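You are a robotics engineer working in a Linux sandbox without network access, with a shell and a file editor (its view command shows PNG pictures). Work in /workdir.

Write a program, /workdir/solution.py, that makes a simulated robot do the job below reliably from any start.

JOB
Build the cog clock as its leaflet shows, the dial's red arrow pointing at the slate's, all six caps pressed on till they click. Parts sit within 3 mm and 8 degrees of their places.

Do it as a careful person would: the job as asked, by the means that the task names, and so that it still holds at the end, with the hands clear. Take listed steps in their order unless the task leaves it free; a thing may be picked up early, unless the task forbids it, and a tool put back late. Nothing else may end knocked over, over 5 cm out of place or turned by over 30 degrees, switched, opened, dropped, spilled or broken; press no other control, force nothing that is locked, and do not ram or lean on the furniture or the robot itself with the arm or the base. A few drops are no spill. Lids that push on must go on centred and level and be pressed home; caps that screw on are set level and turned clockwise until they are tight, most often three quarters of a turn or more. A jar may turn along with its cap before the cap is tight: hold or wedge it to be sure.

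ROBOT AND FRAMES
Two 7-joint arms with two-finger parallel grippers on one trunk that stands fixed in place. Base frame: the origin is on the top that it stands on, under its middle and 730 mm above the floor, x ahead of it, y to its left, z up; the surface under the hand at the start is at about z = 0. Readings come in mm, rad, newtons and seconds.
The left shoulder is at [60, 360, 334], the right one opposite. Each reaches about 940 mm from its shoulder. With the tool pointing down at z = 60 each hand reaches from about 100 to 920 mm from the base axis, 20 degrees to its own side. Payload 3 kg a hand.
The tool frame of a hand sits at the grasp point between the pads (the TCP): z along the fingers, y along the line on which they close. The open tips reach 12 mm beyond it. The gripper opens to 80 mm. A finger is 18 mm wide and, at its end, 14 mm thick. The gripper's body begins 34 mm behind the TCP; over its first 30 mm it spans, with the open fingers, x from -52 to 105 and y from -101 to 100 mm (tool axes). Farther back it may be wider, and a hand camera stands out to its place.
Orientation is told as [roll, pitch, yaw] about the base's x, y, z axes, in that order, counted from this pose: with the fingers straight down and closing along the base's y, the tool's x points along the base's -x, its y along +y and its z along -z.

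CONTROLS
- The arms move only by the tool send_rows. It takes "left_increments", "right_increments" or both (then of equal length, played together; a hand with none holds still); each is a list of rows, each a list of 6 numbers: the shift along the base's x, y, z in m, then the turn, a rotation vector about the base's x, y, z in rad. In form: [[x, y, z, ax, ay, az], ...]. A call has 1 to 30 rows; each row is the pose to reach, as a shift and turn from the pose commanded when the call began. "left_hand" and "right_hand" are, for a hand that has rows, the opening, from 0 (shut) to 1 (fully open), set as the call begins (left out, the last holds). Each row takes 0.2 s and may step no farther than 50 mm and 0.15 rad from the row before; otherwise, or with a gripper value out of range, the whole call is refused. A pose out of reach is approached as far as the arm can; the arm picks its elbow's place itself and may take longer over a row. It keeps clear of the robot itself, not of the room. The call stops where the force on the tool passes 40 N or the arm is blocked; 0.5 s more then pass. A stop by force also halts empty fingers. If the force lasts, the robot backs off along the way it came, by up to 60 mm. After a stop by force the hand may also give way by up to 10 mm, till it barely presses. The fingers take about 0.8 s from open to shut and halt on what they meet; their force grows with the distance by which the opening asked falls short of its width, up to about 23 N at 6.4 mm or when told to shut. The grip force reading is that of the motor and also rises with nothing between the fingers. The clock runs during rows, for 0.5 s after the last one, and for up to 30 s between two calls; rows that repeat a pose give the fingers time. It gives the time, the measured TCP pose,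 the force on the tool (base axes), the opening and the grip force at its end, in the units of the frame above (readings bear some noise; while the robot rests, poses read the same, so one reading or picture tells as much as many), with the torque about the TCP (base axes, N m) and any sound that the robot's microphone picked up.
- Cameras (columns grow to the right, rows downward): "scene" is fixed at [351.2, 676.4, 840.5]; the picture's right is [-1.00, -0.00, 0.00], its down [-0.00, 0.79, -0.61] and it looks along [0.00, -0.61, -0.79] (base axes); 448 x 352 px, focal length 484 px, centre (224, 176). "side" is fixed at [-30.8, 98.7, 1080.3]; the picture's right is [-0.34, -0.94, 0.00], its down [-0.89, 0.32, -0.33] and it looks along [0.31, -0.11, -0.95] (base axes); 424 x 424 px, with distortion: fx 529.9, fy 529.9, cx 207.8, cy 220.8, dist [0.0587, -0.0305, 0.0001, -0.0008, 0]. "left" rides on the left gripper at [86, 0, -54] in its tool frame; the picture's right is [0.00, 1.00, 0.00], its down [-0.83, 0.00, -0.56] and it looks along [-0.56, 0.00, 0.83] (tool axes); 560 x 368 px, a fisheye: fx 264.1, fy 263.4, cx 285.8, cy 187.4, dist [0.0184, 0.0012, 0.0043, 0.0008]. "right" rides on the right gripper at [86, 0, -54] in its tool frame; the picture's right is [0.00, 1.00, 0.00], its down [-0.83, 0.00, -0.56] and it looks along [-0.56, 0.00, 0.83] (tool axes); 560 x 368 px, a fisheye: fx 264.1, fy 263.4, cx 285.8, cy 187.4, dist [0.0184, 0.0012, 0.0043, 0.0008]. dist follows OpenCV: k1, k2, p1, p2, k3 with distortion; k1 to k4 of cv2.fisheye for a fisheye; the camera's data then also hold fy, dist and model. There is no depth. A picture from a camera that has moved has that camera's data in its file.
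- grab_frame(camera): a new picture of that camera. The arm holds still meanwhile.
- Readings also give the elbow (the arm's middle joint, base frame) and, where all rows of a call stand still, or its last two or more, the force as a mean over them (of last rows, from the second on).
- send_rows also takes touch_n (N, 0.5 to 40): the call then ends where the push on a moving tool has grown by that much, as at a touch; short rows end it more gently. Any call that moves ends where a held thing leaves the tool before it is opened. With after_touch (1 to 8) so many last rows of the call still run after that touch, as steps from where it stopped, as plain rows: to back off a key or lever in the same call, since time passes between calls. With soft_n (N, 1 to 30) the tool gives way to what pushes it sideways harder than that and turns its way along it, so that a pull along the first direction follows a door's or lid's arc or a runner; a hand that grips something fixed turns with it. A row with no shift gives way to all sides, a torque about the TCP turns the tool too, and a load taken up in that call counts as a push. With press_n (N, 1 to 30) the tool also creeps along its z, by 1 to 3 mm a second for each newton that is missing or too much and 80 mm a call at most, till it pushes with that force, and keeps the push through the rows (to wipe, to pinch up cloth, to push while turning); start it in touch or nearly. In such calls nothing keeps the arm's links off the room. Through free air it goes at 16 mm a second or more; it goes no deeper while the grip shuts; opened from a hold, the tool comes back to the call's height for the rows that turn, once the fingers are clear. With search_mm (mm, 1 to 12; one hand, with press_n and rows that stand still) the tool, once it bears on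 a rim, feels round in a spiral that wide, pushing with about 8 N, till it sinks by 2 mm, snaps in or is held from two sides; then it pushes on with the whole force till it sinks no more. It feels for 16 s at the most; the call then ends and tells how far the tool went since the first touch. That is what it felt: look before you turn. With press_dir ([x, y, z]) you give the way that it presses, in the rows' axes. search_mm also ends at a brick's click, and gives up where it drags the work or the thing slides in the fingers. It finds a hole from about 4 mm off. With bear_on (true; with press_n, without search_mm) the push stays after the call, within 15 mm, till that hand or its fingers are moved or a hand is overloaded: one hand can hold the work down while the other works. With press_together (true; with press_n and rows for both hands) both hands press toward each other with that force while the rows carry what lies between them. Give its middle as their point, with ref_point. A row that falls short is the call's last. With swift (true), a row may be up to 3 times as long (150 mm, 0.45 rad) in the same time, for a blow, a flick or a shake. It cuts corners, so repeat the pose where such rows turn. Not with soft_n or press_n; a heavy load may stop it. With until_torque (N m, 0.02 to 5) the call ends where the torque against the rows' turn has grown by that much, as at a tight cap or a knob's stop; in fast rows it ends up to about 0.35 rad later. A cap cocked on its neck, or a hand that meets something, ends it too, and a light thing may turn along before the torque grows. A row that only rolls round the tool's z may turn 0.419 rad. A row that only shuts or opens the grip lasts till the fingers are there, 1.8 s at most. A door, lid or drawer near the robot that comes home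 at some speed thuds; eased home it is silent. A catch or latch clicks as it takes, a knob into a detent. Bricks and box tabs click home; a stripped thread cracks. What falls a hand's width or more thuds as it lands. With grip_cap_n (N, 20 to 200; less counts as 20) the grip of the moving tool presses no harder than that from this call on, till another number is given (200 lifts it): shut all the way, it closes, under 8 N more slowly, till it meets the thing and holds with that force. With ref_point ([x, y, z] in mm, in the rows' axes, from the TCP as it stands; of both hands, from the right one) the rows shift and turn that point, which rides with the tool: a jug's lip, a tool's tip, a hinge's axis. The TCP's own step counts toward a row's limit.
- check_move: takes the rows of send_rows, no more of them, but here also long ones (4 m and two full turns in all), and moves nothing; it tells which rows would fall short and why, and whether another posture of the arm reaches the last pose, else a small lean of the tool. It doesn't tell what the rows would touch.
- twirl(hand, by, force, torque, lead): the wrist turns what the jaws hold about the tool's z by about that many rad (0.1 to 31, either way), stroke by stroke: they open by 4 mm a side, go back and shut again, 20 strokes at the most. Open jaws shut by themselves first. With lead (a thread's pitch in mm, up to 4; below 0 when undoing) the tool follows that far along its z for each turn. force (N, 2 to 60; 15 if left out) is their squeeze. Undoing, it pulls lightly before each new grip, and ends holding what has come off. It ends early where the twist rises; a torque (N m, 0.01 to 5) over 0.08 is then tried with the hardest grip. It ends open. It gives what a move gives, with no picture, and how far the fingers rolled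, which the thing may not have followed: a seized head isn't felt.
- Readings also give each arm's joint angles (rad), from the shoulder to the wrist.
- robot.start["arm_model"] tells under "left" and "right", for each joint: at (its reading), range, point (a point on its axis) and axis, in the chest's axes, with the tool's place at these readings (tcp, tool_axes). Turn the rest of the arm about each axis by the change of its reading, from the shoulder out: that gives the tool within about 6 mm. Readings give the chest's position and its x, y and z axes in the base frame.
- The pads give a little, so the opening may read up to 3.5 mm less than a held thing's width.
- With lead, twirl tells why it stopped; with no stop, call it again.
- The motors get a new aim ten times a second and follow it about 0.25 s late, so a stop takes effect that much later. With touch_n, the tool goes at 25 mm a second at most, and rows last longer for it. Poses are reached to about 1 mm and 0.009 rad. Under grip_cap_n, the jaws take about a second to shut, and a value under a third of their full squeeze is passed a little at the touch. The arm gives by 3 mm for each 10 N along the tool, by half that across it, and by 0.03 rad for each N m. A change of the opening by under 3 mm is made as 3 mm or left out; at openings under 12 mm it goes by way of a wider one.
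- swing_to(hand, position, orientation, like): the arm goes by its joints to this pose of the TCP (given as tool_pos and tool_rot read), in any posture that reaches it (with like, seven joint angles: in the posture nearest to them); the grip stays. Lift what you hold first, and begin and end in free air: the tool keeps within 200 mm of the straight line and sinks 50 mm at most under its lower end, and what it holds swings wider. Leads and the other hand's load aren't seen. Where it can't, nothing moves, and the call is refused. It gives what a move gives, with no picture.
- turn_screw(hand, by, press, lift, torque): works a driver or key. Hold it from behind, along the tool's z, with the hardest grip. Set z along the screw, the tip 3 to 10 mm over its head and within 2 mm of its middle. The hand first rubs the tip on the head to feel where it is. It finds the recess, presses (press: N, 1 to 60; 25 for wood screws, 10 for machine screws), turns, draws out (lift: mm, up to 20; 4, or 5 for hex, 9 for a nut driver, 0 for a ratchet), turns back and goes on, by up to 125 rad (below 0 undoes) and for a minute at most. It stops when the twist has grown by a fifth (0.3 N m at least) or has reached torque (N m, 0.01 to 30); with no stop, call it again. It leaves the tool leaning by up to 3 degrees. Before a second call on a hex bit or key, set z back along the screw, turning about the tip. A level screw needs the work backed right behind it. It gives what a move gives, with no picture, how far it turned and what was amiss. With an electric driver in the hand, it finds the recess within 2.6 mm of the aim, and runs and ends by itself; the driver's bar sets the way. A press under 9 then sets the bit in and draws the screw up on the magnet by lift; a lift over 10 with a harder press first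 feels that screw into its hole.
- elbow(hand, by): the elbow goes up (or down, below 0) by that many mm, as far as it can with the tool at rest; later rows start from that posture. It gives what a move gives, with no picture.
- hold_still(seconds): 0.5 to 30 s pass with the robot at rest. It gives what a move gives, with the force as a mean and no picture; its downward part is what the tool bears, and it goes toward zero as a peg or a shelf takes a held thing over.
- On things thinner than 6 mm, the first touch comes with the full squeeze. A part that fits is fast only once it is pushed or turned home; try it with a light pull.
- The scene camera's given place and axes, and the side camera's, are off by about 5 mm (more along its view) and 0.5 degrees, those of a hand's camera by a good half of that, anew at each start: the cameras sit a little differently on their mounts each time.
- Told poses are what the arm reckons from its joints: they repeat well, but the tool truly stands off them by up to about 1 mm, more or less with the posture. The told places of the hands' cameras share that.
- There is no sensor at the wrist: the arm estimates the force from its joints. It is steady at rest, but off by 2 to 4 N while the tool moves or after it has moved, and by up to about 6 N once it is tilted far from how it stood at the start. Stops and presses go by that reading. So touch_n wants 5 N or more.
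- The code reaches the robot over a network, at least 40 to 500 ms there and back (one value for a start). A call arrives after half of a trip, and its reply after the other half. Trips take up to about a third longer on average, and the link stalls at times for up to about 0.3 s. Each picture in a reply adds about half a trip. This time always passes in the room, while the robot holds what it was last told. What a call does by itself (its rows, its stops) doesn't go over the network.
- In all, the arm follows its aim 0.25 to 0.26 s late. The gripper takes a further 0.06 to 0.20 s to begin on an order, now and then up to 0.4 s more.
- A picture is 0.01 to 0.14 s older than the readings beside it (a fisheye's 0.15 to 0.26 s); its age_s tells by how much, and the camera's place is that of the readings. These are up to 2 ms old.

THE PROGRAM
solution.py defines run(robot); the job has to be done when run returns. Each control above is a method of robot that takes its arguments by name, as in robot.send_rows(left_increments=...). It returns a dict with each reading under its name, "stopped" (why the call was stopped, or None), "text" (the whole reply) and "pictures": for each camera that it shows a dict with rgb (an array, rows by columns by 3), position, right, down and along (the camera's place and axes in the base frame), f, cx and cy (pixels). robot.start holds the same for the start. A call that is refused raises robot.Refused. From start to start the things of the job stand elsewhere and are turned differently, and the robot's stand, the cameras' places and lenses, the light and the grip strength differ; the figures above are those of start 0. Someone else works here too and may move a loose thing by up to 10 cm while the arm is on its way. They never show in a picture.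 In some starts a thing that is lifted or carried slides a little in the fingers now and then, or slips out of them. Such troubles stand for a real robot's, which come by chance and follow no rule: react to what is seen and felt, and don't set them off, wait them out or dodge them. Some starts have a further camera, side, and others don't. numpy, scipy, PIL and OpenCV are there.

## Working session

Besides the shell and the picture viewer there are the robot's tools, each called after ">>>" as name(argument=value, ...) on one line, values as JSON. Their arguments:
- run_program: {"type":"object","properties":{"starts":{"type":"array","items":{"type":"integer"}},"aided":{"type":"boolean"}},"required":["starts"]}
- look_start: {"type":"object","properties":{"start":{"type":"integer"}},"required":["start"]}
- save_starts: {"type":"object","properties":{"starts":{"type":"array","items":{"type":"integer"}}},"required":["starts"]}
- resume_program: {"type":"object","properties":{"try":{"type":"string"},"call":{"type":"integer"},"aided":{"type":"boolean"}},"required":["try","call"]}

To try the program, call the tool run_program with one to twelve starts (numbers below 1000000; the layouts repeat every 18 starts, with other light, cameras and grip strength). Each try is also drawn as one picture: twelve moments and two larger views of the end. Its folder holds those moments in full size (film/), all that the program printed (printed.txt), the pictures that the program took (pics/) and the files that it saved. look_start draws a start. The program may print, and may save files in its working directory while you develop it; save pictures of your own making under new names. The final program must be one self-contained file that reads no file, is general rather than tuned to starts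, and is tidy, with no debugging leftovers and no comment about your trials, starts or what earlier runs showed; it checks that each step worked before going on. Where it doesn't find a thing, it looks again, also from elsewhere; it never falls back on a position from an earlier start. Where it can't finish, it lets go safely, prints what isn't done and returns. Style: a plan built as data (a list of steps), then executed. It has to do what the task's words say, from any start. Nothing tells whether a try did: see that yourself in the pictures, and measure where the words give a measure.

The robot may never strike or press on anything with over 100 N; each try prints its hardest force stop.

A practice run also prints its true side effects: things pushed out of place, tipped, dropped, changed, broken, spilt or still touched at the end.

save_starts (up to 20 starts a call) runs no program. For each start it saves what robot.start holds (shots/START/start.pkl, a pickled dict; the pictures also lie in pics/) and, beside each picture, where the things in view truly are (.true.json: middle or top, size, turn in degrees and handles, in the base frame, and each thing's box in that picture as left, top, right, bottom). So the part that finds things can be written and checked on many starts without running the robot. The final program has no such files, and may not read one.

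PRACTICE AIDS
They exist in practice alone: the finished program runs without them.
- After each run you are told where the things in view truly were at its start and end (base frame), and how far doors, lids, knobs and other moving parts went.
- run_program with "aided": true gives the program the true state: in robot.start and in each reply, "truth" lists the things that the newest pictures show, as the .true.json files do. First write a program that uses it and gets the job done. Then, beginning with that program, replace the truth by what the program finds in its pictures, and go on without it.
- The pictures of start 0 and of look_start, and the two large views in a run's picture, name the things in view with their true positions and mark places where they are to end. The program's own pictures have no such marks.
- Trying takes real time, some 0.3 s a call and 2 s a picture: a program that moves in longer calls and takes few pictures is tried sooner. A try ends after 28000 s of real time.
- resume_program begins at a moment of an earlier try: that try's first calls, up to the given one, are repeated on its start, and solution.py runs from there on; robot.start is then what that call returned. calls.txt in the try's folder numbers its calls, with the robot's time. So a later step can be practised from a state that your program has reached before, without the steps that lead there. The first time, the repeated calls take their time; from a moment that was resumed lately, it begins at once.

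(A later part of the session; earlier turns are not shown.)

```bash
cd /workdir; cat dev/src/60_room.py dev/src/65_grasps.py dev/src/70_robot.py
```

```text
# ---------------------------------------------------------------- keeping clear

ALOFT = 160.0
OPENING = 27
GATES = {side: Pose([410, 200 * sign, 230], TOOL_DOWN) for side, sign in SIDES.items()}
PARKED = {side: Pose([340, 390 * sign, 430], TOOL_DOWN) for side, sign in SIDES.items()}


def hand_boxes(opening, berth=0.0):
    """The fingers and the body of the hand, the body widened by the berth."""
    return np.array(finger_boxes(opening) + [(low - berth * (X + Y), high + berth * (X + Y)) for low, high in BODY_BOXES])


def boxes_gaps(boxes, points):
    """How far each point lies outside all of the boxes."""
    beyond = np.maximum(boxes[:, 0] - points[:, None], points[:, None] - boxes[:, 1])
    return (np.linalg.norm(np.maximum(beyond, 0), axis=-1) + np.minimum(beyond.max(axis=-1), 0)).min(axis=1)


def box_points(boxes, spacing):
    """Points along the edges of boxes."""
    points = []
    for low, high in boxes:
        lattice = np.array(list(product(*(np.linspace(a, b, int((b - a) / spacing) + 2) for a, b in zip(low, high)))))
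        points.append(lattice[((lattice == low) | (lattice == high)).sum(axis=1) >= 2])
    return np.vstack(points)


@cache
def hand_points(opening):
    return box_points(hand_boxes(opening), 45)


def placed(poses, points):
    """The points as each of the poses carries them."""
    return np.einsum("nij,kj->nki", [pose.rot for pose in poses], points) + np.array([pose.pos for pose in poses])[:, None]


def solids_gap(solids, points):
    return np.min([solid.distance(pose.inv @ points) for solid, pose in solids], axis=0)


def outline_points(pose, half):
    corners = np.c_[half * [[1, 1], [-1, 1], [-1, -1], [1, -1]], [0] * 4]
    return pose @ np.vstack([np.linspace(a, b, int(np.linalg.norm(b - a) / 6)) for a, b in zip(corners, np.roll(corners, 1, axis=0))])


class Room:
    """What a hand has to keep clear of: the ground, walls and leaflet, and things as points with margins."""

    def __init__(self, scene, aim=None, ignored=None):
        self.ground = scene.ground
        face = np.array([-np.sin(np.radians(LEAFLET_LEAN)), 0, np.cos(np.radians(LEAFLET_LEAN))])
        low, high = scene.leaflet_span
        leaflet = Solid([face, Z, -Y, Y], [6 * face, LEAFLET_TOP * Z, (low - 10) * Y, (high + 10) * Y])
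        walls = [Solid([Y], [scene.table_low[1] * Y]), Solid([-X], [scene.table_high[0] * X])]
        self.solids = [(leaflet, scene.leaflet)] + [(wall, scene.board) for wall in walls]
        pins = np.vstack([np.linspace([x, y, 0], [x, y, height], height // 4) for x, y, height in PINS.values()])
        clouds = [(outline_points(scene.board, scene.board_half + 1), 0), (outline_points(scene.slate, SLATE_HALF + 1), 0),
                  (scene.slate @ (pins - 2.5 * Z), 2.5), *((part.hull, 0) for part in scene.built),
                  *((thing.hull, 0 if thing is aim else 1.5) for thing in scene.loose if thing is not ignored)]
        self.points = np.vstack([points for points, _ in clouds])
        self.margins = np.concatenate([[margin] * len(points) for points, margin in clouds])

    def floor_gaps(self, poses, points):
        """For each pose: how far the points that it carries stay above the ground."""
        points = placed(poses, points)
        return (points[..., 2] - self.ground(points, 1.5)).min(axis=1)

    def wall_gaps(self, poses, balls):
        """For each pose: how far the hand and the balls of the arm stay from the walls and the leaflet."""
        hand = solids_gap(self.solids, placed(poses, hand_points(80))).min(axis=1)
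        return np.minimum(hand, (solids_gap(self.solids, balls) - Linkage.RADII).min(axis=1))

    def thing_gap(self, pose, boxes, frame=Pose(), limit=25.0):
        """How far boxes, given in a frame on the tool, stay from the things."""
        points = (pose @ frame).inv @ self.points
        near = np.all((points > boxes[:, 0].min(axis=0) - limit) & (points < boxes[:, 1].max(axis=0) + limit), axis=1)
        return (boxes_gaps(boxes, points[near]) - self.margins[near]).min(initial=limit)

    def gap(self, poses, opening, load=None):
        """How far the hand, and the load in it, stay from the ground and the things in all of these poses."""
        gaps = [self.floor_gaps(poses, hand_points(opening)).min()] + [self.thing_gap(pose, hand_boxes(opening, 4)) for pose in poses]
        if load:
            box = np.array([[load.kind.hull.min(axis=0), load.kind.hull.max(axis=0)]])
            gaps += [self.floor_gaps(poses, load.hull[::5]).min()] + [self.thing_gap(pose, box, load.pose) for pose in poses]
        return min(gaps)

    def clear_way(self, poses, opening, margin, _arm=None):
        """The poses if the hand keeps the margin in all of them, else None."""
        return poses if all(self.gap([pose], opening) > margin for pose in reversed(poses)) else None

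    def can_slide(self, part, shift):
        """Whether a small part can slide so far and come no nearer to a thing or an edge."""
        gaps = [np.linalg.norm((self.points - part.middle - share * shift)[:, :2], axis=1).min() for share in np.linspace(0, 1, 6)]
        return min(gaps) >= min(gaps[0], part.kind.hub + 6)

    def passable(self, arm, way):
        """Whether the hand, its load and the arm keep clear of the room on this way."""
        return (self.wall_gaps(way, arm.linkage.balls(arm.linkage.solve(way)[0])).min() > 4
                and self.gap([way[0], *in_steps(way[0], way, 12, 6)], round(arm.opening), arm.load) > 8)


def body_gaps(arm, poses, postures):
    """For each pose: how much room the hand and the arm have to spare from the post, the pedestals and the other shoulder.

    Round each pedestal the robot keeps a berth of its own for the hand.
    """
    hand, balls = placed(poses, hand_points(OPENING)), arm.linkage.balls(postures)
    points, radii = np.hstack([hand, balls]), np.r_[[0] * hand.shape[1], Linkage.RADII]
    shoulder = np.linalg.norm(np.maximum(np.abs(points - arm.linkage.points[0] * [1, -1, 1]) - 70 * Y, 0), axis=2) - 58
    berth = np.hypot(hand[..., 0] - 60, np.abs(hand[..., 1]) - 360) - np.interp(hand[..., 2], (10, 45, 150, 200), (88, 101, 101, 90))
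    return np.hstack([np.minimum(solids_gap(POST, points), shoulder) - radii - 14, berth, 2 * solids_gap(PEDESTALS, hand) - 14,
                      solids_gap(PEDESTALS, balls[:, 4:]) - Linkage.RADII[4:]]).min(axis=1)


def within_reach(arm, way, postures=None):
    """Whether the joints can follow the way, and it comes no nearer to the robot's body than it has to."""
    postures, slack = arm.linkage.solve(way) if postures is None else (postures, np.ones(1))
    gaps = body_gaps(arm, way, postures)
    return slack.min() >= 0 and gaps.min() > min(5, gaps[0], gaps[-1]) - 2


def strain(arm, room, poses):
    """For each pose: a cost that grows as the arm nears its limits, the robot or the walls; infinite past them."""
    postures, slack = arm.linkage.solve(poses)
    body, walls = body_gaps(arm, poses, postures), room.wall_gaps(poses, arm.linkage.balls(postures))
    cost = 80 * np.maximum(0.28 - slack, 0) + np.maximum(20 - body, 0) + 6 * np.maximum(4 - body, 0) + np.maximum(30 - walls, 0)
    return np.where((slack > 0.01) & (body > -8) & (walls > 8), cost, np.inf)


def between(*postures):
    """The postures passed while the joints go evenly from one to the next."""
    return np.vstack([np.linspace(a, b, int(np.abs(b - a).max() / 0.1) + 2) for a, b in zip(postures, postures[1:])])


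def crossings(arm, goal):
    """Ways to the goal as the joints would swing: directly, with both ends drawn away from the robot, and by the middle."""
    leave, enter = (pose.shifted(X * max(0, 300 - pose.pos[0])) for pose in (arm.aim, goal))
    end, first, last, middle = arm.linkage.solve([goal, leave, enter, Pose([400, 100 * SIDES[arm.side], 220], TOOL_DOWN)])[0]
    first[6] = arm.posture[6] + wrap(first[6] - arm.posture[6], 2 * np.pi)
    middle[6] = (first[6] + last[6]) / 2
    for start, via, finish in (arm.aim, [arm.posture, end], goal), (leave, [first, last], enter), (leave, [first, middle, last], enter):
        yield [arm.aim, *in_steps(arm.aim, [start, *arm.linkage.poses(between(*via))[1:-1], finish, goal], 50, 10)]


def low_ways(arm, room, goal):
    """Free ways to the goal, each as low as it can be: up to some height, by a ramp or straight, across, and down."""
    for across, slope in product(crossings(arm, goal), (0.5, 100)):
        run = np.cumsum([0] + [np.linalg.norm((b.pos - a.pos)[:2]) for a, b in zip(across, across[1:])])
        line = np.linspace(arm.aim.pos[2], goal.pos[2], len(across))
        ceiling = 15 + np.minimum(line[0] + slope * (run + 3), line[-1] + slope * (run[-1] - run + 3))
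        for floor in [0] + [height for height in (50, 70, 90, 110, 130, 160, 200, 260) if height > line.min()]:
            way = [Pose([*pose.pos[:2], z], pose.rot) for pose, z in zip(across, np.minimum(np.maximum(line, floor), ceiling))]
            if within_reach(arm, way) and (room is None or room.passable(arm, way)):
                yield way
                break


def ways_up(arm, room, pose):
    """Free ways from the pose up into open air, where the arm can swing."""
    climb = max(ALOFT - pose.pos[2], 0)
    tops = [pose.shifted(share * (GATES[arm.side].pos - pose.pos) * (X + Y) + climb * Z) for share in (0, 0.2, 0.4, 0.6, 0.8)]
    costs = strain(arm, room, tops) + 2 * np.arange(len(tops))
    *postures, gate = arm.linkage.solve([*tops, GATES[arm.side]])[0]
    for i, rise in product(np.argsort(costs), (15, 45, ALOFT)):
        start, corner = (pose.shifted(min(height, climb) * Z) for height in (15, rise))
        way, onward = [start, *in_steps(start, [corner, tops[i]], 40, 10)], between(postures[i], gate)
        if (np.isfinite(costs[i]) and (i or rise == 15) and within_reach(arm, way) and room.passable(arm, way)
                and within_reach(arm, arm.linkage.poses(onward), onward)):
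            yield way
# ---------------------------------------------------------------- ways to hold a part

OFFSETS = (0, -13, 13, -26, 26)
PITCH_RANGE = (-33, 52)
UNSTEADY = 1000


@cache
def hub_places(kind, pitch, sideways):
    """Places between the pads for the middle of the hub, at this pitch of the tool to its axis, as (cost, place)."""
    line = np.linspace(-kind.core, kind.core, 41) @ tool_rot(0, pitch)
    places = []
    for x, z in product((-6, -3, 0, 3, 6) if sideways else (0,), np.arange(-3.5, 23, 1.5 if sideways else 1)):
        points = line + [x, 0, z]
        covered = (np.abs(points[:, 0]) < 8.5) & (np.abs(points[:, 2] - 3) < 9)
        length = covered.mean() * kind.height
        if length > 3.5:
            places.append((2 * max(0, 7 - length) + 0.5 * abs(x) + 0.2 * np.linalg.norm(line[covered].mean(axis=0)), np.array([x, 0, z])))
    return sorted(places, key=lambda entry: entry[0])


def approaches(part, pitches, aligned):
    """Spins about the part's axis, and pitches to it, for fingers that close across the hub about level.

    The given pitches count from the part's axis if aligned, else from the vertical.
    """
    down = part.pose.rot.T @ -Z
    for spin in bearing(down) + np.arange(0, 360, 15):
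        x, y, z = turn(Z, -spin) @ down
        if abs(y) < 0.52:
            yield from ((spin, round(pitch + (not aligned) * np.degrees(np.arctan2(-x, -z))), pitch) for pitch in pitches)


def holds(room, part, spin, pitch, sideways):
    """Tool poses with the hub between the pads that are clear of the ground and of the part's brim, as (cost, pose)."""
    kind, rot = part.kind, part.pose.rot @ tool_rot(spin, pitch)
    places = hub_places(kind, pitch, sideways)
    poses = [looking(part.middle, rot, place) for _, place in places]
    fingers = np.array(finger_boxes(2 * kind.hub) + finger_boxes(OPENING))
    for (cost, _), pose, floor in zip(places, poses, room.floor_gaps(poses, hand_points(OPENING))):
        if floor > 1 and boxes_gaps(fingers, (pose.inv @ part.pose) @ kind.brim).min(initial=9) > 1.2:
            yield cost + max(0, 2.4 - floor), pose


def opening_for(part, pose):
    """How wide the fingers have to be to come down around a part that may lie off their middle."""
    return round(OPENING + 2 * abs((pose.inv @ part.middle)[1]))


def way_in(pose, back=30):
    return [pose.shifted(-distance * pose.axis) for distance in np.linspace(back, 0, 4)]


def set_down(load):
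    """The best way to put a load down on level ground at the origin, upright if it can be, as (cost, tool pose)."""
    kind, ways = load.kind, []
    pitch = np.degrees(np.arctan2(load.pose.axis[0], -load.pose.axis[2]))
    tipping = np.degrees(np.arctan2(kind.hub, kind.height / 2))
    for rest, cost in (0, 0), (90, 60), (-90, 60), (180, 0 if kind.family == "spacer" else 120):
        lying, wanted = abs(rest) == 90, wrap(pitch + rest)
        lean = abs(wanted - np.clip(wanted, *PITCH_RANGE))
        tool = looking(np.zeros(3), tool_rot(0, np.clip(wanted, *PITCH_RANGE)), load.middle)
        height = max(-(tool @ load.hull)[:, 2].min(), 1.5 - (tool @ hand_points(OPENING))[:, 2].min())
        fall = height - (kind.hub if lying else kind.height / 2)
        steady = lean < 0.65 * (90 - tipping if lying else tipping) and fall < 5
        ways.append((cost + 0.4 * lean + 3 * fall + UNSTEADY * (not steady), tool.shifted(height * Z)))
    return min(ways, key=lambda way: way[0])


# ---------------------------------------------------------------- moving about

# Where each camera goes to survey the table: its position, and the tool's yaw and pitch.
SURVEY = {"left": [((420, 280, 330), 0, 34), ((420, 20, 300), 0, 34), ((330, 60, 260), -46, 26), ((190, 150, 330), -90, 34)],
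          "right": [((420, -330, 330), 0, 34), ((420, -90, 300), 0, 34), ((330, -100, 260), 46, 26), ((190, -190, 330), 90, 34),
                    ((220, 100, 300), 90, 26)]}


class Robot:
    """Both arms, with the scene that they work in."""

    def __init__(self, robot):
        self.arms = [Arm(robot, side) for side in SIDES]
        self.scene = self.busy = None

    def room(self):
        return Room(self.scene) if self.scene else None

    def glide(self, arm, goal, then):
        """Goes to the goal by a low way."""
        for way in low_ways(arm, self.room(), goal):
            if arm.reaches([*way, goal, *then]):
                arm.follow(way[:1], way, [goal])
                return True
        return False

    def fly(self, arm, goal, then, tight=False):
        """Goes up, swings across by the joints, which also sets the elbow right, and goes down to the goal."""
        room = self.room()
        if not (rise := room and next(ways_up(arm, room, goal), None)):
            return False
        down, top = [*rise[::-1], goal], arm.linkage.solve(rise[-1:])[0][0]
        across = arm.linkage.poses(between(arm.posture, top))
        if tight and not arm.reaches([*across, *down, *then]) and arm.reaches(across):
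            return False
        if not (up := next(filter(arm.reaches, islice(ways_up(arm, room, arm.aim), 6)), None)):
            return False
        arm.follow(up)
        postures = between(arm.posture, top)
        across = arm.linkage.poses(postures)
        direct = within_reach(arm, across, postures) and room.passable(arm, across)
        if (direct or arm.swing_to(GATES[arm.side])) and arm.swing_to(down[0]) and arm.reaches([*down, *then]):
            arm.retreat = rise if tight else []
            arm.follow(down[:-1], [goal])
            return True
        return False

    def travel(self, arm, goal, then=()):
        """Takes the hand to the goal, if there is a way there and on through the later poses. Tells whether there was."""
        if self.busy is not arm:
            self.park()
            self.busy = arm
            arm.swing_to(GATES[arm.side])
        if retreat := [pose for pose in arm.retreat if pose.pos[2] > arm.aim.pos[2]]:
            arm.move(retreat)
        arm.retreat, ends = [], [goal, *then]
        if body_gaps(arm, ends, arm.linkage.solve(ends)[0]).min() < 12:
            return self.fly(arm, goal, then, tight=True)
        low = arm.load or arm.aim.near(goal, 90, 30)
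        return any(go(arm, goal, then) for go in ((self.glide, self.fly) if low else (self.fly, self.glide)))

    def park(self):
        """Takes the busy arm out of the other's way."""
        if arm := self.busy:
            if not (self.travel(arm, GATES[arm.side]) and arm.swing_to(PARKED[arm.side])):
                raise Trouble(f"the {arm.side} arm finds no way back")
            self.busy = None

    def draw_back(self):
        """Brings the open hands up and away from wherever they stood."""
        for arm in self.arms:
            arm.move([Pose([min(arm.pose.pos[0], 450), arm.pose.pos[1], max(arm.pose.pos[2], 330)], arm.pose.rot)], **{arm.side + "_hand": 1})
            arm.swing_to(PARKED[arm.side])

    def go_to_best(self, options, arms):
        """Starts on the cheapest option that an arm can follow, and returns the arm and the option's poses.

        An option is (cost, pose, plan): the pose is about where it ends, and plan(arm) gives its poses or None.
        """
        room, ends, ranked = self.room(), [pose for _, pose, _ in options], []
        for arm in arms if options else ():
            detour = [0.03 * arm.aim.gap(end)[1] if arm is self.busy else 8 for end in ends]
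            astray = [0.05 * max(0, 100 - SIDES[arm.side] * end.pos[1]) for end in ends]
            costs = strain(arm, room, ends) + detour + astray + [cost for cost, _, _ in options]
            ranked += [(cost, plan, arm) for cost, (_, _, plan) in zip(costs, options) if np.isfinite(cost)]
        ranked.sort(key=lambda entry: entry[0])
        if ranked:
            least, _, first = ranked[0]
            ranked.sort(key=lambda entry: ((entry[0] - least) // 30, entry[2] is not first))
        plans = ((arm, plan(arm)) for _, plan, arm in ranked)
        for arm, poses in islice(((arm, poses) for arm, poses in plans if poses), 60):
            if self.travel(arm, poses[0], poses[1:]):
                return arm, poses
        return None, None

    def survey(self):
        """Pictures of the whole table."""
        views = []
        for arm in self.arms:
            own = []
            for position, yaw, pitch in SURVEY[arm.side]:
                if self.travel(arm, looking(np.array(position), tool_rot(yaw, pitch), CAMERA_MOUNT.pos)):
                    own.append(arm.look())
            if own and not self.scene:
                arm.board_tint = commonest_tint(np.vstack([view.board_tint() for view in own]))
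                for view in own:
                    view.tint -= arm.board_tint
            views += own
        return views

    def close_look(self, point, earlier=()):
        """A picture of the point from close by, and from another side than the earlier ones."""
        room, blockers, options = self.room(), self.scene.blockers(), []
        for yaw, pitch, (cost, at) in product(range(0, 360, 20), (0, 25, 48), [(0, (10, 0, 62)), (8, (60, 0, 80)), (20, (40, 0, 135))]):
            pose = looking(point, tool_rot(yaw, pitch), at)
            eye = pose @ CAMERA_MOUNT.pos
            alike = sum(max(0, 50 - angle(eye - point, view.pose.pos - point)) for view in earlier)
            hidden = sum(solid.hides(frame.inv @ (point + np.c_[circle(9, 6), [-3] * 6]), frame.inv @ eye).mean() for solid, frame in blockers[:10])
            options.append((cost + 0.15 * pitch + alike + 40 * hidden, pose, partial(room.clear_way, [pose], 80, 10)))
        arm, _ = self.go_to_best(options, self.arms)
        if not arm:
            raise Trouble("no hand can look there")
        if arm.opening < 60:
            arm.grip(80)
        return arm.look()
```

```bash
cd /workdir; cat dev/src/75_handler.py dev/src/80_builder.py dev/src/90_plan.py
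```

```text
# ---------------------------------------------------------------- finding, taking and putting down


class Handler(Robot):
    """Finds loose parts, takes them up and puts them down elsewhere."""

    def take_stock(self):
        views = self.survey()
        self.scene = scene = self.scene or Scene(views)
        if not scene.find_slate(views) and not scene.slate:
            self.scene = None
            raise Trouble("the slate is not in sight")
        scene.stale = False
        on_slate = [thing for thing in scene.loose if rectangle_distance(scene.slate, SLATE_HALF, thing.middle) < 0]
        scene.loose = on_slate + scene.spots(views, Grid(scene.board, scene.table_low, scene.table_high, 2.0))

    def examine(self, spot, kinds):
        """Looks at a spot from two sides, and notes the part that is there or that none is."""
        first = self.close_look(spot.middle)
        views = [first, self.close_look(spot.middle, [first])]
        part = recognise(self.scene, kinds, spot, views)
        self.scene.loose.remove(spot)
        if part:
            apart = [np.linalg.norm((part.hull - thing.middle)[:, :2], axis=1).min() > 4 for thing in self.scene.loose]
            self.scene.loose = [*compress(self.scene.loose, apart), part]
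        return part

    def find(self, kind):
        """A part of this kind: among what is known, after a new survey, at every other spot, or on the slate."""
        for round_ in range(4):
            if not self.scene or self.scene.stale or round_ in (1, 2):
                self.take_stock()
            for x, y in product((-78, 0, 78), (-42, 42)) if round_ == 3 else ():
                self.scene.expect(Part(kind, self.scene.slate @ Pose([x, y, 0])), spread=42)
            near = self.busy.aim.pos if self.busy else self.scene.slate.pos
            for thing in sorted(self.scene.loose, key=lambda t: (isinstance(t, Spot), np.linalg.norm(t.middle - near) - 1000 * t.weight)):
                if thing in self.scene.loose and (kind in thing.kinds or round_ == 2):
                    part = thing if isinstance(thing, Part) else self.examine(thing, list(dict.fromkeys([kind, *thing.kinds])))
                    if part and part.kind is kind:
                        return part
        raise Stuck(f"no {kind.name} is to be found")

    def grasps_to_shift(self, part):
        """Options of taking the part so that it can be put down elsewhere, as nearly upright as may be.

        Where the hand can't get over a small part, the fingers open wide, and one of them sweeps it to the middle.
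        """
        def plan(poses, _arm):
            for pose in poses:
                opening = opening_for(part, pose)
                if room.clear_way(way_in(pose), opening, 1) and all(rest.gap([pose], o) > 1 for o in range(OPENING, opening, 13)):
                    return way_in(pose)
            return None

        room, rest = Room(self.scene, part), Room(self.scene, ignored=part)
        hemmed_in = part.kind in SMALL and solids_gap(ROBOT_BLOCKERS, part.middle) < 120
        for spin, pitch, lean in approaches(part, (-34, -30, -22, -12, 0, 15, 30, 40, 46, 50, 53, 56), aligned=False):
            choices = [(cost + set_down(part.carried(pose.inv))[0], pose) for cost, pose in holds(room, part, spin, pitch, sideways=True)]
            choices = [choice for choice in choices if choice[0] < UNSTEADY]
            for offset in (OFFSETS if hemmed_in else [0]) if choices else []:
                ranked = sorted(choices, key=lambda choice: choice[0] + bool(offset) * choice[1].pos[2])[:10]
                sweep = offset * ranked[0][1].rot[:, 1]
                if rest.can_slide(part, sweep):
                    poses = [pose.shifted(sweep) for _, pose in ranked]
                    yield ranked[0][0] + 0.05 * abs(lean) + 5 * abs(offset) ** 0.5, poses[0], partial(plan, poses)

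    def take(self, part, options):
        """Takes the part up by the best of the options. Returns the arm that holds it, or None if none will do."""
        arm, way = self.go_to_best(list(options), self.arms)
        if not arm:
            return None
        kind, scene, opening = part.kind, self.scene, opening_for(part, way[-1])
        arm.grip(opening)
        fit = part_fit(kind, part.pose, [arm.look()], freedom([3 * X, 3 * Y], [2 * Z]), scene.blockers(), play=0).seek(4).refine(3, 2, 2).judge()
        self.debug_take(arm, part, fit)
        scene.loose.remove(part)
        scene.loose.append(spot := Spot([kind], part.middle, part.hull, 2.0))
        if not convincing(kind, fit):
            raise Trouble(f"the {kind.name} is no longer where it was")
        part = Part(kind, fit.pose)
        way = [pose.shifted((part.middle - spot.middle) * (X + Y)) for pose in way]
        arm.move(way[:1])
        if not any(arm.move(way[-1:], stride=4, touch_n=8) or arm.pose.near(way[-1], 1.5, 3) for _ in range(2)):
            arm.move(way[:1])
            raise Trouble(f"the fingers met something on their way to the {kind.name}")
        arm.grip(0)
        if abs(arm.opening - 2 * kind.hub + 1) > 2:
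            arm.grip(opening)
            arm.move(way[:1])
            raise Trouble(f"the fingers did not close on the hub of the {kind.name}")
        scene.loose.remove(spot)
        held = part.carried(arm.pose.inv)
        arm.load = Part(kind, held.pose.turned(swing(held.pose.axis, held.pose.axis * (X + Z)), held.middle).shifted(-held.middle * Y))
        tops = [top[2] for top in scene.slate @ list(PINS.values()) if np.linalg.norm((top - part.middle)[:2]) < kind.reach]
        arm.lift(arm.aim.pos[2] + max([25, *(top + 10 - part.pose.pos[2] for top in tops)]))
        return arm

    def free_places(self, kind, near):
        """Points on level ground with room around them for a part and for the fingers, as (cost, point)."""
        scene = self.scene
        points = Grid(scene.board, scene.table_low, scene.table_high, 20.0).points.reshape(-1, 3)
        points[:, 2] = scene.ground(points)
        around = points[:, None] + np.c_[circle(kind.reach + 30, 12), np.zeros(12)]
        points = points[np.all(scene.open_ground(around) & (scene.ground(around) == around[..., 2]), axis=1)]
        things = self.room().points
        space = np.array([np.linalg.norm((things - point)[:, :2], axis=1).min() for point in points]) - kind.reach
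        costs = 0.02 * np.linalg.norm(points - near, axis=1) + 0.5 * np.maximum(60 - space, 0) + 0.2 * np.maximum(np.abs(points[:, 0] - 390) - 110, 0)
        return [(costs[i], points[i]) for i in np.argsort(costs)[:40] if space[i] > 15]

    def put_aside(self, arm):
        """Puts the load down at a free place, upright if it can be."""
        room, load, (_, tool) = self.room(), arm.load, set_down(arm.load)
        options = []
        for (cost, point), yaw in product(self.free_places(load.kind, arm.aim.pos), range(0, 360, 30)):
            end = Pose(point, turn(Z, yaw)) @ tool
            options.append((cost, end, partial(room.clear_way, [end.shifted(25 * Z), end], OPENING, 1)))
        _, way = self.go_to_best(options, [arm])
        if not way:
            raise Trouble(f"there is no place to put the {load.kind.name} down")
        arm.sink(way[-1].pos[2] - 0.5, 7, 2.5)
        self.scene.expect(load.carried(arm.pose), spread=12)
        arm.let_go(OPENING + 8)
        arm.move([way_in(arm.aim.shifted(10 * Z), 35)[0]], stride=12)



    def shift(self, part):
        """Puts the part at a free place. Tells whether a hand could get at it."""
        if arm := self.take(part, self.grasps_to_shift(part)):
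            self.put_aside(arm)
        return bool(arm)

    def make_room(self, part):
        """Clears away the nearest neighbour of the part that a hand can get at."""
        def distance(thing):
            return np.linalg.norm(thing.hull - part.middle, axis=1).min()

        for thing in sorted(self.scene.loose, key=distance):
            if thing is not part and thing in self.scene.loose and distance(thing) < 140:
                neighbour = thing if isinstance(thing, Part) else self.examine(thing, thing.kinds)
                if not neighbour or self.shift(neighbour):
                    return
        raise Stuck(f"no hand can get at the {part.kind.name}")
# ---------------------------------------------------------------- building

HOVER = 8.0

# From one picture a pin's distance is less sure than its direction, so further tries go nearer and farther by so many mm.
NUDGES = (0, -1, 1, 0, -2, 2, -3, 3)


@dataclass(frozen=True)
class Step:
    """A part, the pin that it goes on, and its turn from the slate's arrow, anticlockwise in degrees."""
    part: str
    pin: str
    yaw: float = 0.0

    @property
    def kind(self):
        return KINDS[self.part]


class Builder(Handler):
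    """Puts parts on their pins."""

    def place_of(self, step):
        """The step's part at its place, in the slate's frame."""
        x, y, _ = PINS[step.pin]
        below = sum(part.kind.height for part in self.scene.seated if np.hypot(*(part.pose.pos[:2] - (x, y))) < 1)
        return Part(step.kind, Pose([x, y, below], turn(Z, step.yaw)))

    def depth_of(self, step):
        """How far the step's part goes down its pin."""
        return PINS[step.pin][2] - self.place_of(step).pose.pos[2]

    def seatings(self, step, load):
        """The tool's ways down the pin with this load, one for each turn at which the part looks the same."""
        place = self.scene.slate @ self.place_of(step).pose
        ends = [place @ Pose(rot=turn(Z, yaw)) @ load.pose.inv for yaw in np.arange(0, 360, step.kind.period or 15)]
        return [[end.shifted(Z * (self.depth_of(step) + HOVER)), end] for end in ends]

    def can_seat(self, arm, room, step, load):
        ways = self.seatings(step, load)
        costs = strain(arm, room, [way[-1] for way in ways])
        return any(cost < 25 and room.clear_way(way, OPENING, 1.5) for cost, way in zip(costs, ways))

    def grasps_to_seat(self, part, step):
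        """Options of taking the part so that it can go straight onto its pin."""
        def plan(choices, arm):
            ways = (room.clear_way(way_in(pose), OPENING, 1) for _, pose in choices)
            return next((way for way in ways if way and self.can_seat(arm, room, step, part.carried(way[-1].inv))), None)

        room = Room(self.scene, part)
        if part.pose.tilt < (30 if part.kind in DISCS else 6):
            for spin, pitch, _ in approaches(part, (0, 12, -12, 25), aligned=True):
                if choices := sorted(holds(room, part, spin, pitch, sideways=False), key=lambda choice: choice[0]):
                    yield choices[0][0] + 0.6 * abs(pitch), choices[0][1], partial(plan, choices)

    def check_load(self, arm, view, knocked):
        """Sees how the load sits in the fingers: as it was gripped, or slid, or tipped."""
        kind, tool = arm.load.kind, view.tool
        pose, (x, y, z) = tool @ arm.load.pose, tool.rot.T
        spin = [3 * pose.axis] if kind.period else []
        firm = part_fit(kind, pose, [view], freedom([2 * x, 0.5 * y, 0.4 * z], [0.5 * y, *spin]), play=0).refine(5, 4, 3, 2, 2).judge()
        tips = (-14, 0, 14) if firm.share < (0.5 if knocked else 0.28) else (0,)
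        guesses = [pose.turned(turn(y, degrees), tool.pos + 8 * z).shifted(-sunk * Z) for degrees in tips for sunk in (0, 3)]
        ways = freedom([3 * x, 0.5 * y, 3 * z], [(0.5 + 0.7 * max(tips)) * y, *spin])
        slid = best_fit([part_fit(kind, guess, [view], ways, play=0, doubt=0.06) for guess in guesses], 6, 5, 4, 3, 2, 2)
        fit = slid if slid.net > firm.net + 12 else firm
        self.debug_load(arm, view, firm, slid, fit)
        if fit.share > 0.2:
            arm.load = Part(kind, tool.inv @ fit.pose)

    def check_slate(self, view, part):
        """The slate's pose as this view has it, with the part in front. Its place on the board is brought up to date."""
        scene = self.scene
        blockers = [(solid, other.pose) for other in [*scene.built, part] for solid in other.kind.shape.solids]
        rough = best_fit([Fit(SLATE, scene.slate.turned(turn(Z, yaw)), [view], FLAT, blockers).seek(8) for yaw in (-2, 0, 2)], 6, 4, 3)
        fit = Fit(SLATE, rough.pose, [view], freedom([3 * X, 3 * Y, Z], [0.4 * X, 0.4 * Y, Z]), blockers).refine(4, 3, 2, 2).judge()
        self.debug_slate(view, fit)
        if fit.share < 0.3:
            scene.stale = True
            raise Trouble("the slate is no longer where it was")
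        scene.slate = Pose([*fit.pose.pos[:2], SLATE_TOP], turn(Z, fit.pose.yaw))
        return fit.pose

    def take_aim(self, arm, step, knocked):
        """Lines the load up over its pin by eye. Returns the tool's pose at the foot of the pin."""
        for _ in range(3):
            view = arm.look()
            self.check_load(arm, view, knocked)
            sight = self.check_slate(view, arm.load.carried(view.tool)) @ PINS[step.pin] - view.pose.pos
            top = self.scene.slate @ PINS[step.pin]
            error = view.pose.pos + sight * (top - view.pose.pos)[2] / sight[2] - top
            above, end = (pose.shifted(error) for pose in min(self.seatings(step, arm.load), key=lambda way: arm.aim.gap(way[0])[1]))
            if self.room().gap([end], OPENING) < -0.5:
                raise Trouble(f"the {step.part} has slid too far in the fingers")
            if arm.aim.near(above, 5, 4):
                break
            arm.follow([above])
        return end

    def seat(self, arm, step):
        """Threads the load onto its pin, lowers it and lets go. Returns how far above its place it was let go."""
        room = self.room()
        options = [(cost, way[-1], partial(room.clear_way, way, OPENING, margin))
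                   for margin, cost in ((1.5, 0), (0, 30)) for way in self.seatings(step, arm.load)]
        if not self.go_to_best(options, [arm])[0]:
            raise Trouble(f"the {step.part} can't be brought to its pin as it is held")
        for misses, nudge in enumerate(NUDGES):
            end = self.take_aim(arm, step, knocked=misses > 0)
            brink = end.pos[2] + self.depth_of(step)
            arm.settle(Pose([*(end.pos + nudge * end.rot[:, 0])[:2], brink + 3], end.rot))
            self.debug_brink(arm, end, nudge)
            entered = any(arm.sink(brink - 4.5, 10, 0.6) < 1.2 for _ in range(2))
            self.debug_entry(arm, end, brink, entered)
            if entered:
                break
            arm.load = arm.load.carried(Pose(max(0, arm.pose.pos[2] - brink) * -Z @ arm.pose.rot))
            arm.lift(max(brink, arm.pose.pos[2]) + HOVER)
        else:
            raise Trouble(f"the {step.part} does not go onto its pin")
        for _ in range(2):
            if arm.pose.pos[2] > end.pos[2] + 5:
                arm.sink(end.pos[2] + 3, 12, 3)
        short = arm.sink(end.pos[2] - 1, 8, 0.6) - 1
        arm.let_go(OPENING)
        arm.lift(brink + HOVER + 10)
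        return short

    def press_home(self, cap):
        """Presses on a cap with the shut fingers, harder each time, till it clicks."""
        room, options = Room(self.scene, cap), []
        for yaw, pitch in product(range(0, 360, 15), (0, 10)):
            pose = looking(cap.pose @ (cap.kind.height * Z), tool_rot(yaw, pitch), (0, 0, 12))
            options.append((pitch, pose, partial(room.clear_way, [pose.shifted(25 * Z), pose.shifted(4 * Z)], OPENING, 1)))
        arm, way = self.go_to_best(options, [self.busy])
        if arm:
            arm.grip(0)
            arm.follow(way)
            for force in (20, 28, 35):
                if CLICK not in arm.sounds:
                    arm.sink(way[-1].pos[2] - 18, force, 0.8)
            arm.lift(way[0].pos[2])
            arm.grip(OPENING)

    def inspect(self, part, view, raised):
        """How well the view shows the part on its pin, and by how many mm too high and degrees turned it sits."""
        scene, kind = self.scene, part.kind
        place = scene.slate.inv @ part.pose
        seen = self.check_slate(view, part) @ place
        ways = freedom([0.4 * X, 0.4 * Y, 3 * Z], [8 * Z] if kind.period else [])
        guesses = [seen.shifted(height * Z) for height in np.arange(0, max(raised, 0) + 2, 4)]
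        fit = best_fit([part_fit(kind, guess, [view], ways, scene.blockers(), play=0) for guess in guesses], 6, 4, 3, 2, 2)
        self.debug_confirm(kind, view, seen, fit)
        return fit.share, (fit.pose.pos - seen.pos)[2], wrap(fit.pose.yaw - seen.yaw)

    def confirm(self, arm, step, raised):
        """Sees that the part sits at its place, and that a cap has clicked."""
        scene, place, is_cap = self.scene, self.place_of(step), step.kind.family == "cap"
        scene.loose.append(part := place.carried(scene.slate))
        if not (is_cap and CLICK in arm.sounds):
            view = arm.look()
            share, high, turned = self.inspect(part, view, raised)
            if share < 0.3:
                share, high, turned = max((share, high, turned), self.inspect(part, self.close_look(part.middle, [view]), raised))
            if share < 0.2:
                scene.loose.remove(part)
                scene.expect(part, spread=35)
                raise Trouble(f"the {step.part} is not on its pin")
            part.pose = (scene.slate @ place.pose).turned(turn(Z, turned)).shifted(max(high, 0) * Z)
            if not is_cap and (high > 2 or abs(turned) > 5):
                raise Trouble(f"the {step.part} does not sit right")
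        for _ in range(2):
            if is_cap and not self.clicked():
                self.press_home(part)
        if is_cap and not self.clicked():
            raise Stuck(f"the cap on the {step.pin} pin does not click")
        scene.loose.remove(part)
        scene.seated.append(place)

    def clicked(self):
        return any(CLICK in arm.sounds for arm in self.arms)

    def clear_hand(self):
        """Lifts the busy hand, and puts down what it holds."""
        if arm := self.busy:
            arm.lift(arm.aim.pos[2] + 20)
            if arm.load:
                self.put_aside(arm)

    def attempt(self, step):
        """Seats the step's part, or first puts it where it can be taken for that. Tells whether it is seated."""
        part = self.find(step.kind)
        if arm := self.take(part, self.grasps_to_seat(part, step)):
            for other in self.arms:
                other.sounds = ""
            self.confirm(arm, step, self.seat(arm, step))
            return True
        if not self.shift(part):
            self.make_room(part)
        return False

    def carry_out(self, step):
        troubled = False
        for _ in range(14):
            try:
                if troubled:
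                    self.clear_hand()
                troubled = False
                if self.attempt(step):
                    return
            except Trouble as trouble:
                print(f"{step.part}: {trouble}"); log("  TROUBLE", trouble)
                troubled = True
                if isinstance(trouble, Slip):
                    self.scene.expect(trouble.part, spread=40)
        raise Stuck(f"the {step.part} could not be put on the {step.pin} pin")

    def lay_down(self):
        """Lowers a load that found no free place till it rests on what is below, and lets go of it."""
        if (arm := self.busy) and arm.load:
            height = arm.aim.pos[2]
            arm.sink(0, 7, 2.5)
            arm.let_go(OPENING)
            arm.lift(height)

    def retire(self):
        """Leaves the hands empty and clear of the work."""
        for action in (self.clear_hand, self.lay_down, self.park):
            try:
                action()
            except Trouble as trouble:
                print(f"While leaving: {trouble}.")


# ---------------------------------------------------------------- the leaflet's steps

PLAN = [
    Step("big steel wheel", "lower right"),
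    Step("big brass wheel", "upper left"),
    Step("tall spacer", "centre"),
    Step("middle spacer", "upper right"),
    Step("short spacer", "left"),
    Step("short spacer", "right"),
    Step("teal wheel", "right"),
    Step("copper wheel", "left"),
    Step("small brass wheel", "upper right"),
    Step("cap", "lower right"),
    Step("cap", "upper left"),
    Step("cap", "left"),
    Step("cap", "right"),
    Step("cap", "upper right"),
    Step("dial", "centre"),
    Step("hour hand", "centre", 57.5),
    Step("minute hand", "centre", -60),
    Step("cap", "centre"),
]


def run(robot):
    builder, undone = Builder(robot), list(PLAN)
    try:
        builder.draw_back()
        while undone:
            builder.carry_out(undone[0])
            del undone[0]
    except (Stuck, Trouble) as reason:
        print(f"Stopping: {reason}.")
    builder.retire()
    for step in undone:
        print(f"Not done: the {step.part} on the {step.pin} pin.")
    if not undone:
        print("The clock is built.")
```

```bash
cd /workdir; cat dev/build.py dev/dbg.py dev/t_reach.py dev/t_opts.py dev/ed.py dev/x_near.py; ls /tmp/scene*.pkl
```

```text
import glob,sys,re
def build(extra=None,out='/workdir/solution.py',strip=False):
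    src='\n\n\n'.join(open(f).read().strip() for f in sorted(glob.glob('/workdir/dev/src/*.py')))
    if strip:
        src=re.sub(r'; log\(.*','',''.join(l for l in src.splitlines(True) if 'self.debug_' not in l))
    for e in extra or (): src+='\n\n\n'+open(e).read()
    open(out,'w').write(src.rstrip()+'\n')
if __name__=='__main__':
    build(out='/workdir/dev/lib.py')
    if sys.argv[1:]==['final']: build(strip=True)
    elif sys.argv[1:]: build(sys.argv[1:])
import time,pickle
LOG=open('log.txt','w')
def log(*a): print(*a,file=LOG,flush=True)
REC=[]
P=lambda p:(p.pos,p.rot)
def r1(v): return np.round(v,1).tolist()
class Spy:
    def __init__(s,robot): s.r=robot; s.start=robot.start; s.Refused=robot.Refused; s.truth=[]; s.n=0; s.pic=0; s.seen={}; s.touched=set(); s.t=0
    def watch(s):
        for t in s.truth:
            k=t['name']
            if 'cap' in k or 'short' in k or any(n in k for n in s.touched): continue
            if k in s.seen and np.linalg.norm(np.subtract(t['centre'],s.seen[k]))>6: log('  MOVED',s.n,k,s.seen[k],t['centre'],'hand passed at',r1(min((boxes_gaps(hand_boxes(o),(p.inv@s.seen[k])[None])[0] for p,o in TRAIL),default=0)))
            s.seen[k]=t['centre']
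    def __getattr__(s,name):
        def call(**k):
            try: o=getattr(s.r,name)(**k)
            except s.Refused as e: s.n+=1; log('  #',s.n,name,'REFUSED',str(e)[:200]); raise
            s.n+=1; s.t=o.get('time',s.t)
            if name=='grab_frame': s.truth=o.get('truth') or []; s.pic+=1; s.watch()
            side='left' if 'left_increments' in k or k.get('hand')=='left' else 'right'
            opts={a:b for a,b in k.items() if 'increments' not in a and a not in('position','orientation','like','press_dir')}
            if name=='check_move':
                if 'fall short' in o['text']: log('  #',s.n,'check',o['text'][:130].replace('\n',' '))
            elif name!='grab_frame' and (o.get('stopped') or 'heard' in o['text']):
                log('  #',s.n,name,opts,r1(o[side+'_tool_pos']),'F',r1(o[side+'_contact_force']),'w',o[side+'_gripper_width'],(o.get('stopped') or '').split('; the commanded')[0].replace('the force on the tool changed by as much as was asked','touch').split(': ',1)[-1][:150],[l for l in o['text'].split('\n') if 'heard' in l] or '')
            if name=='swing_to' and np.abs(np.subtract(o[side+'_joint angles'],k['like'])).max()>0.35: log('  #',s.n,'swing off',r1(o[side+'_joint angles']),r1(k['like']))
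            return o
        return call
_note=Arm.note
TRAIL=[]
def note(arm,reply):
    try: _note(arm,reply)
    finally:
        B=arm.linkage.balls(arm.posture[None])[0]; g=(solids_gap(POST,B)-Linkage.RADII); h=solids_gap(POST,arm.pose@hand_points(27)).min()
        if min(g.min(),h)<4: log('  NEAR POST',arm.side,r1(g),r1(h),r1(arm.posture))
Arm.note=note
_send=Arm.send
def send(arm,poses,**k): TRAIL.extend((p,round(arm.opening)) for p in in_steps(arm.aim,poses,10,5)); del TRAIL[:-600]; return _send(arm,poses,**k)
Arm.send=send
Plain=Builder
class Builder(Plain):
    def __init__(s,robot): s.spy=Spy(robot); super().__init__(s.spy)
    def carry_out(s,step):
        log('STEP',s.spy.n,step.part,step.pin,f't {s.spy.t:.0f} cpu {time.process_time():.0f}'); s.step=step
        try: super().carry_out(step)
        except Stuck as e: log('FAILED',e); raise
    def retire(s):
        super().retire(); log('END',s.spy.n,f'p{s.spy.pic} t {s.spy.t:.0f} cpu {time.process_time():.0f}')
    def true(s,kind,mid):
        T=[t for t in s.spy.truth if kind.name in t['name']]
        t=min(T,key=lambda t:np.linalg.norm(mid-t['centre']),default=None)
        return t if t and np.linalg.norm(mid-t['centre'])<25 else None
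    def err(s,kind,pose):
        m=pose@((kind.hull.min(0)+kind.hull.max(0))/2); t=s.true(kind,m)
        return f"e{r1(m-t['centre'])} tilt {pose.tilt:.0f}/{t['tilt']} ey {wrap(pose.yaw-t['yaw'],kind.period) if kind.period else 0:.1f}" if t else f"tilt {pose.tilt:.0f}"
    def examine(s,spot,kinds):
        t=time.process_time(); p=super().examine(spot,kinds)
        log(' examine',s.spy.n,f'p{s.spy.pic}',r1(spot.middle),spot.spread,'->',p and (p.kind.name,r1(p.middle),s.err(p.kind,p.pose)),f'{time.process_time()-t:.0f}s')
        s.rec('examine',s.busy,kinds=[k.name for k in kinds],middle=spot.middle,spread=spot.spread,found=p and (p.kind.name,P(p.pose))); return p
    def take_stock(s):
        super().take_stock(); log(' stock',s.spy.n,len(s.scene.loose),'slate',r1(s.scene.slate.pos),round(s.scene.slate.yaw,1))
    def take(s,part,options):
        t=time.process_time(); options=list(options); s.spy.touched.add(part.kind.name); s.tk=''
        arm=super().take(part,options)
        log(' take',s.spy.n,part.kind.name,len(options),arm and (arm.side,arm.opening,'hub',r1(arm.load.middle),'tilt',round(180-arm.pose.tilt),'yaw',round(bearing(-arm.pose.rot[:,0])),'j',r1(arm.posture[1:4])),s.tk,f'{time.process_time()-t:.0f}s'); return arm
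    def debug_take(s,arm,part,fit):
        s.tk=f'p{s.spy.pic} sh{fit.share:.2f} d{r1((fit.pose.pos-part.pose.pos)@arm.pose.rot)[:2]}'; s.rec('take',arm,part=(part.kind.name,P(part.pose)))
        if not convincing(part.kind,fit): log('  pre-grasp',s.tk)
    def put_aside(s,arm):
        load=arm.load; super().put_aside(arm); log(' aside',s.spy.n,r1(s.scene.loose[-1].middle),'tilt',round(load.carried(arm.pose).pose.tilt))
    def debug_load(s,arm,view,firm,slid,fit):
        s.rec('load',arm); k=arm.load.kind; was=view.tool@arm.load.pose
        d=lambda f:f"sh{f.share:.2f} net{f.net:.0f} d{r1((f.pose@k.core-was@k.core)@view.tool.rot)} r{r1(np.degrees(rotvec(f.pose.rot@was.rot.T))@view.tool.rot)[1:]}"
        log('  load',s.spy.n,f'p{s.spy.pic}','firm',d(firm),s.err(k,fit.pose),'| SLID '+d(slid) if fit is slid else f'| {slid.net-firm.net:.0f}')
    def debug_slate(s,view,fit):
        log('  slate',f"sh{fit.share:.2f} d{r1(fit.pose.pos-s.scene.slate.pos)} yaw {fit.pose.yaw:.1f} tilt {fit.pose.tilt:.1f}")
    def debug_brink(s,arm,end,nudge): s.br=(nudge,r1(((arm.pose.pos-end.pos)*(X+Y))@end.rot)[:2])
    def debug_entry(s,arm,end,brink,ok):
        log('  entry',s.spy.n,ok,'nudge,brink',*s.br,'at',r1(((arm.pose.pos-end.pos)*(X+Y))@end.rot)[:2],'depth',r1(brink-arm.pose.pos[2]),arm.side); s.rec('push',arm,ok=ok,end=P(end),at=P(arm.pose))
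    def seat(s,arm,step):
        r=super().seat(arm,step); log('  seated',s.spy.n,r1(r),arm.sounds); return r
    def rec(s,what,arm,**k):
        REC.append(dict(what=what,pic=s.spy.pic,side=arm.side,opening=arm.opening,mount=arm.mount.pos,tint=arm.board_tint,slate=P(s.scene.slate),board=(P(s.scene.board),s.scene.board_half),cams={a.side:(a.mount and a.mount.pos,a.board_tint) for a in s.arms},seated=[(p.kind.name,P(p.pose)) for p in s.scene.seated],load=arm.load and (arm.load.kind.name,P(arm.load.pose)),step=(s.step.part,s.step.pin,s.step.yaw),truth=s.spy.truth,**k)); pickle.dump(REC,open('rec.pkl','wb'))
    def debug_confirm(s,kind,view,seen,fit):
        s.rec('confirm',s.busy)
        log('  confirm',s.spy.n,f'p{s.spy.pic}',f"sh{fit.share:.2f} d{r1(fit.pose.pos-seen.pos)} dyaw {wrap(fit.pose.yaw-seen.yaw):.1f}",s.err(kind,fit.pose))
import sys,os; os.environ['OMP_NUM_THREADS']=os.environ['OPENBLAS_NUM_THREADS']='1'; sys.path.insert(0,'/workdir/dev')
from lib import *; import lib,data,pickle,time
np.set_printoptions(precision=0,suppress=True,linewidth=200,legacy='1.25')
class Fake:
    class Refused(Exception): pass
    def __init__(s,n): s.start=pickle.load(open(f'/workdir/shots/{n}/start.pkl','rb'))
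def setup(s):
    sc,spots,caps=pickle.load(open(f'/tmp/scene{s}.pkl','rb'))
    for sp in spots: sp.kinds=[KINDS[k.name] for k in sp.kinds]
    sc.loose=list(spots); b=Builder(Fake(s)); b.scene=sc; return b,sc,spots
def one(s):
    b,sc,spots=setup(s); out=[]
    for sp in spots:
        if sp.middle[0]>160 and not (sp.middle[0]<190 and abs(sp.middle[1])>290): continue
        k=sp.kinds[0]; g=sc.ground(sp.middle[None])[0]
        part=Part(k,Pose([*sp.middle[:2],g])); sc.loose=[t for t in spots if t is not sp]+[part]
        room=Room(sc); opts=list(b.grasps_to_shift(part)); res=[]; best=[]
        for arm in b.arms:
            ends=[o[1] for o in opts]
            q,slack=arm.linkage.solve(ends); bg=body_gaps(arm,ends,q); bg[slack<0.02]=-99
            order=np.argsort(-bg); good=[]
            for i in order[:40]:
                if bg[i]>-30 and opts[i][2](arm): good.append(i)
                if len(good)>=8: break
            best.append(bg[good[0]] if good else -99); res.append(f"{arm.side[0]}: "+(f"{bg[good[0]]:.0f}..{bg[good[-1]]:.0f} n{len(good)} tilt{180-ends[good[0]].tilt:.0f} sl{slack[good[0]]:.2f}" if good else '-'))
        if max(best)<12: out.append(f"{s} {k.name} {sp.middle} w{sp.weight:.1f} "+' | '.join(res))
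    return '\n'.join(out)
if __name__=='__main__':
    from multiprocessing import Pool
    for text in Pool(2).imap(one,[int(a) for a in sys.argv[1:]] or range(18)):
        if text: print(text)
from t_reach import *
def show(s,part):
    b,sc,spots=setup(s); sc.loose=[t for t in spots if np.linalg.norm((t.middle-part.middle)[:2])>18]+[part]
    t0=time.time(); room=Room(sc); opts=list(b.grasps_to_shift(part)); print(s,part.kind.name,part.middle,'tilt',round(part.pose.tilt),len(opts),f'{time.time()-t0:.0f}s')
    for arm in b.arms if opts else ():
        arm.aim=GATES[arm.side]; ends=[o[1] for o in opts]; c=strain(arm,room,ends)+[o[0] for o in opts]; q,sl=arm.linkage.solve(ends); g=body_gaps(arm,ends,q); out=[]; n=0
        for i in np.argsort(c):
            if not np.isfinite(c[i]) or len(out)>=4: break
            w=opts[i][2](arm); n+=1
            if w: out.append(f"c{c[i]:.0f} g{g[i]:.0f} y{bearing(-ends[i].rot[:,0]):.0f} t{180-ends[i].tilt:.0f} o{(w[-1].inv@part.middle)[1]:.0f} sl{sl[i]:.2f} up{int(next(ways_up(arm,room,w[0]),None) is not None)}")
        print('   ',arm.side[0],np.isfinite(c).sum(),n,' | '.join(out))
if __name__=='__main__':
    for s in (4,9,8):
        for r in pickle.load(open(f'/workdir/runs/021_start{s}/rec.pkl','rb')):
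            if r['what']=='examine' and r['found']:
                p=Part(KINDS[r['found'][0]],Pose(*r['found'][1]))
                if solids_gap(ROBOT_BLOCKERS,p.middle)<68: show(s,p)
    show(10,Part(KINDS['short spacer'],Pose([182,313,8],turn(Z,94)@turn(X,90))@Pose([0,0,-5])))
def sub(f,a,b):
    f='/workdir/dev/src/'+f if '/' not in f else f
    s=open(f).read(); assert s.count(a)==1,(f,a,s.count(a)); open(f,'w').write(s.replace(a,b))
def between(f,a,b,new):
    """replace from the start of a up to (not including) b"""
    f='/workdir/dev/src/'+f if '/' not in f else f
    s=open(f).read(); assert s.count(a)==1,(f,a,s.count(a)); i=s.index(a); j=s.index(b,i+len(a)) if b else len(s); open(f,'w').write(s[:i]+new+s[j:])
def run(robot):
    b=Builder(robot); b.step=PLAN[0]; b.draw_back(); b.take_stock()
    near=lambda t: t.middle[0]<125 or (t.middle[0]<190 and abs(t.middle[1])>235)
    for t in sorted([t for t in b.scene.loose if near(t)],key=lambda t:-t.middle[0]):
        log('STEP',b.spy.n,[k.name for k in t.kinds],r1(t.middle),f't {b.spy.t:.0f} cpu {time.process_time():.0f}')
        try:
            if t not in b.scene.loose: continue
            p=t if isinstance(t,Part) else b.examine(t,t.kinds)
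            if p and not b.shift(p): log('  NOWAY')
        except Trouble as e:
            log('  TROUBLE',e)
            try: b.clear_hand()
            except Trouble as e: log('  TROUBLE2',e)
    b.retire()
/tmp/scene0.pkl
/tmp/scene1.pkl
/tmp/scene10.pkl
/tmp/scene11.pkl
/tmp/scene12.pkl
/tmp/scene13.pkl
/tmp/scene14.pkl
/tmp/scene15.pkl
/tmp/scene16.pkl
/tmp/scene17.pkl
/tmp/scene2.pkl
/tmp/scene3.pkl
/tmp/scene4.pkl
/tmp/scene5.pkl
/tmp/scene6.pkl
/tmp/scene7.pkl
/tmp/scene8.pkl
/tmp/scene9.pkl
```

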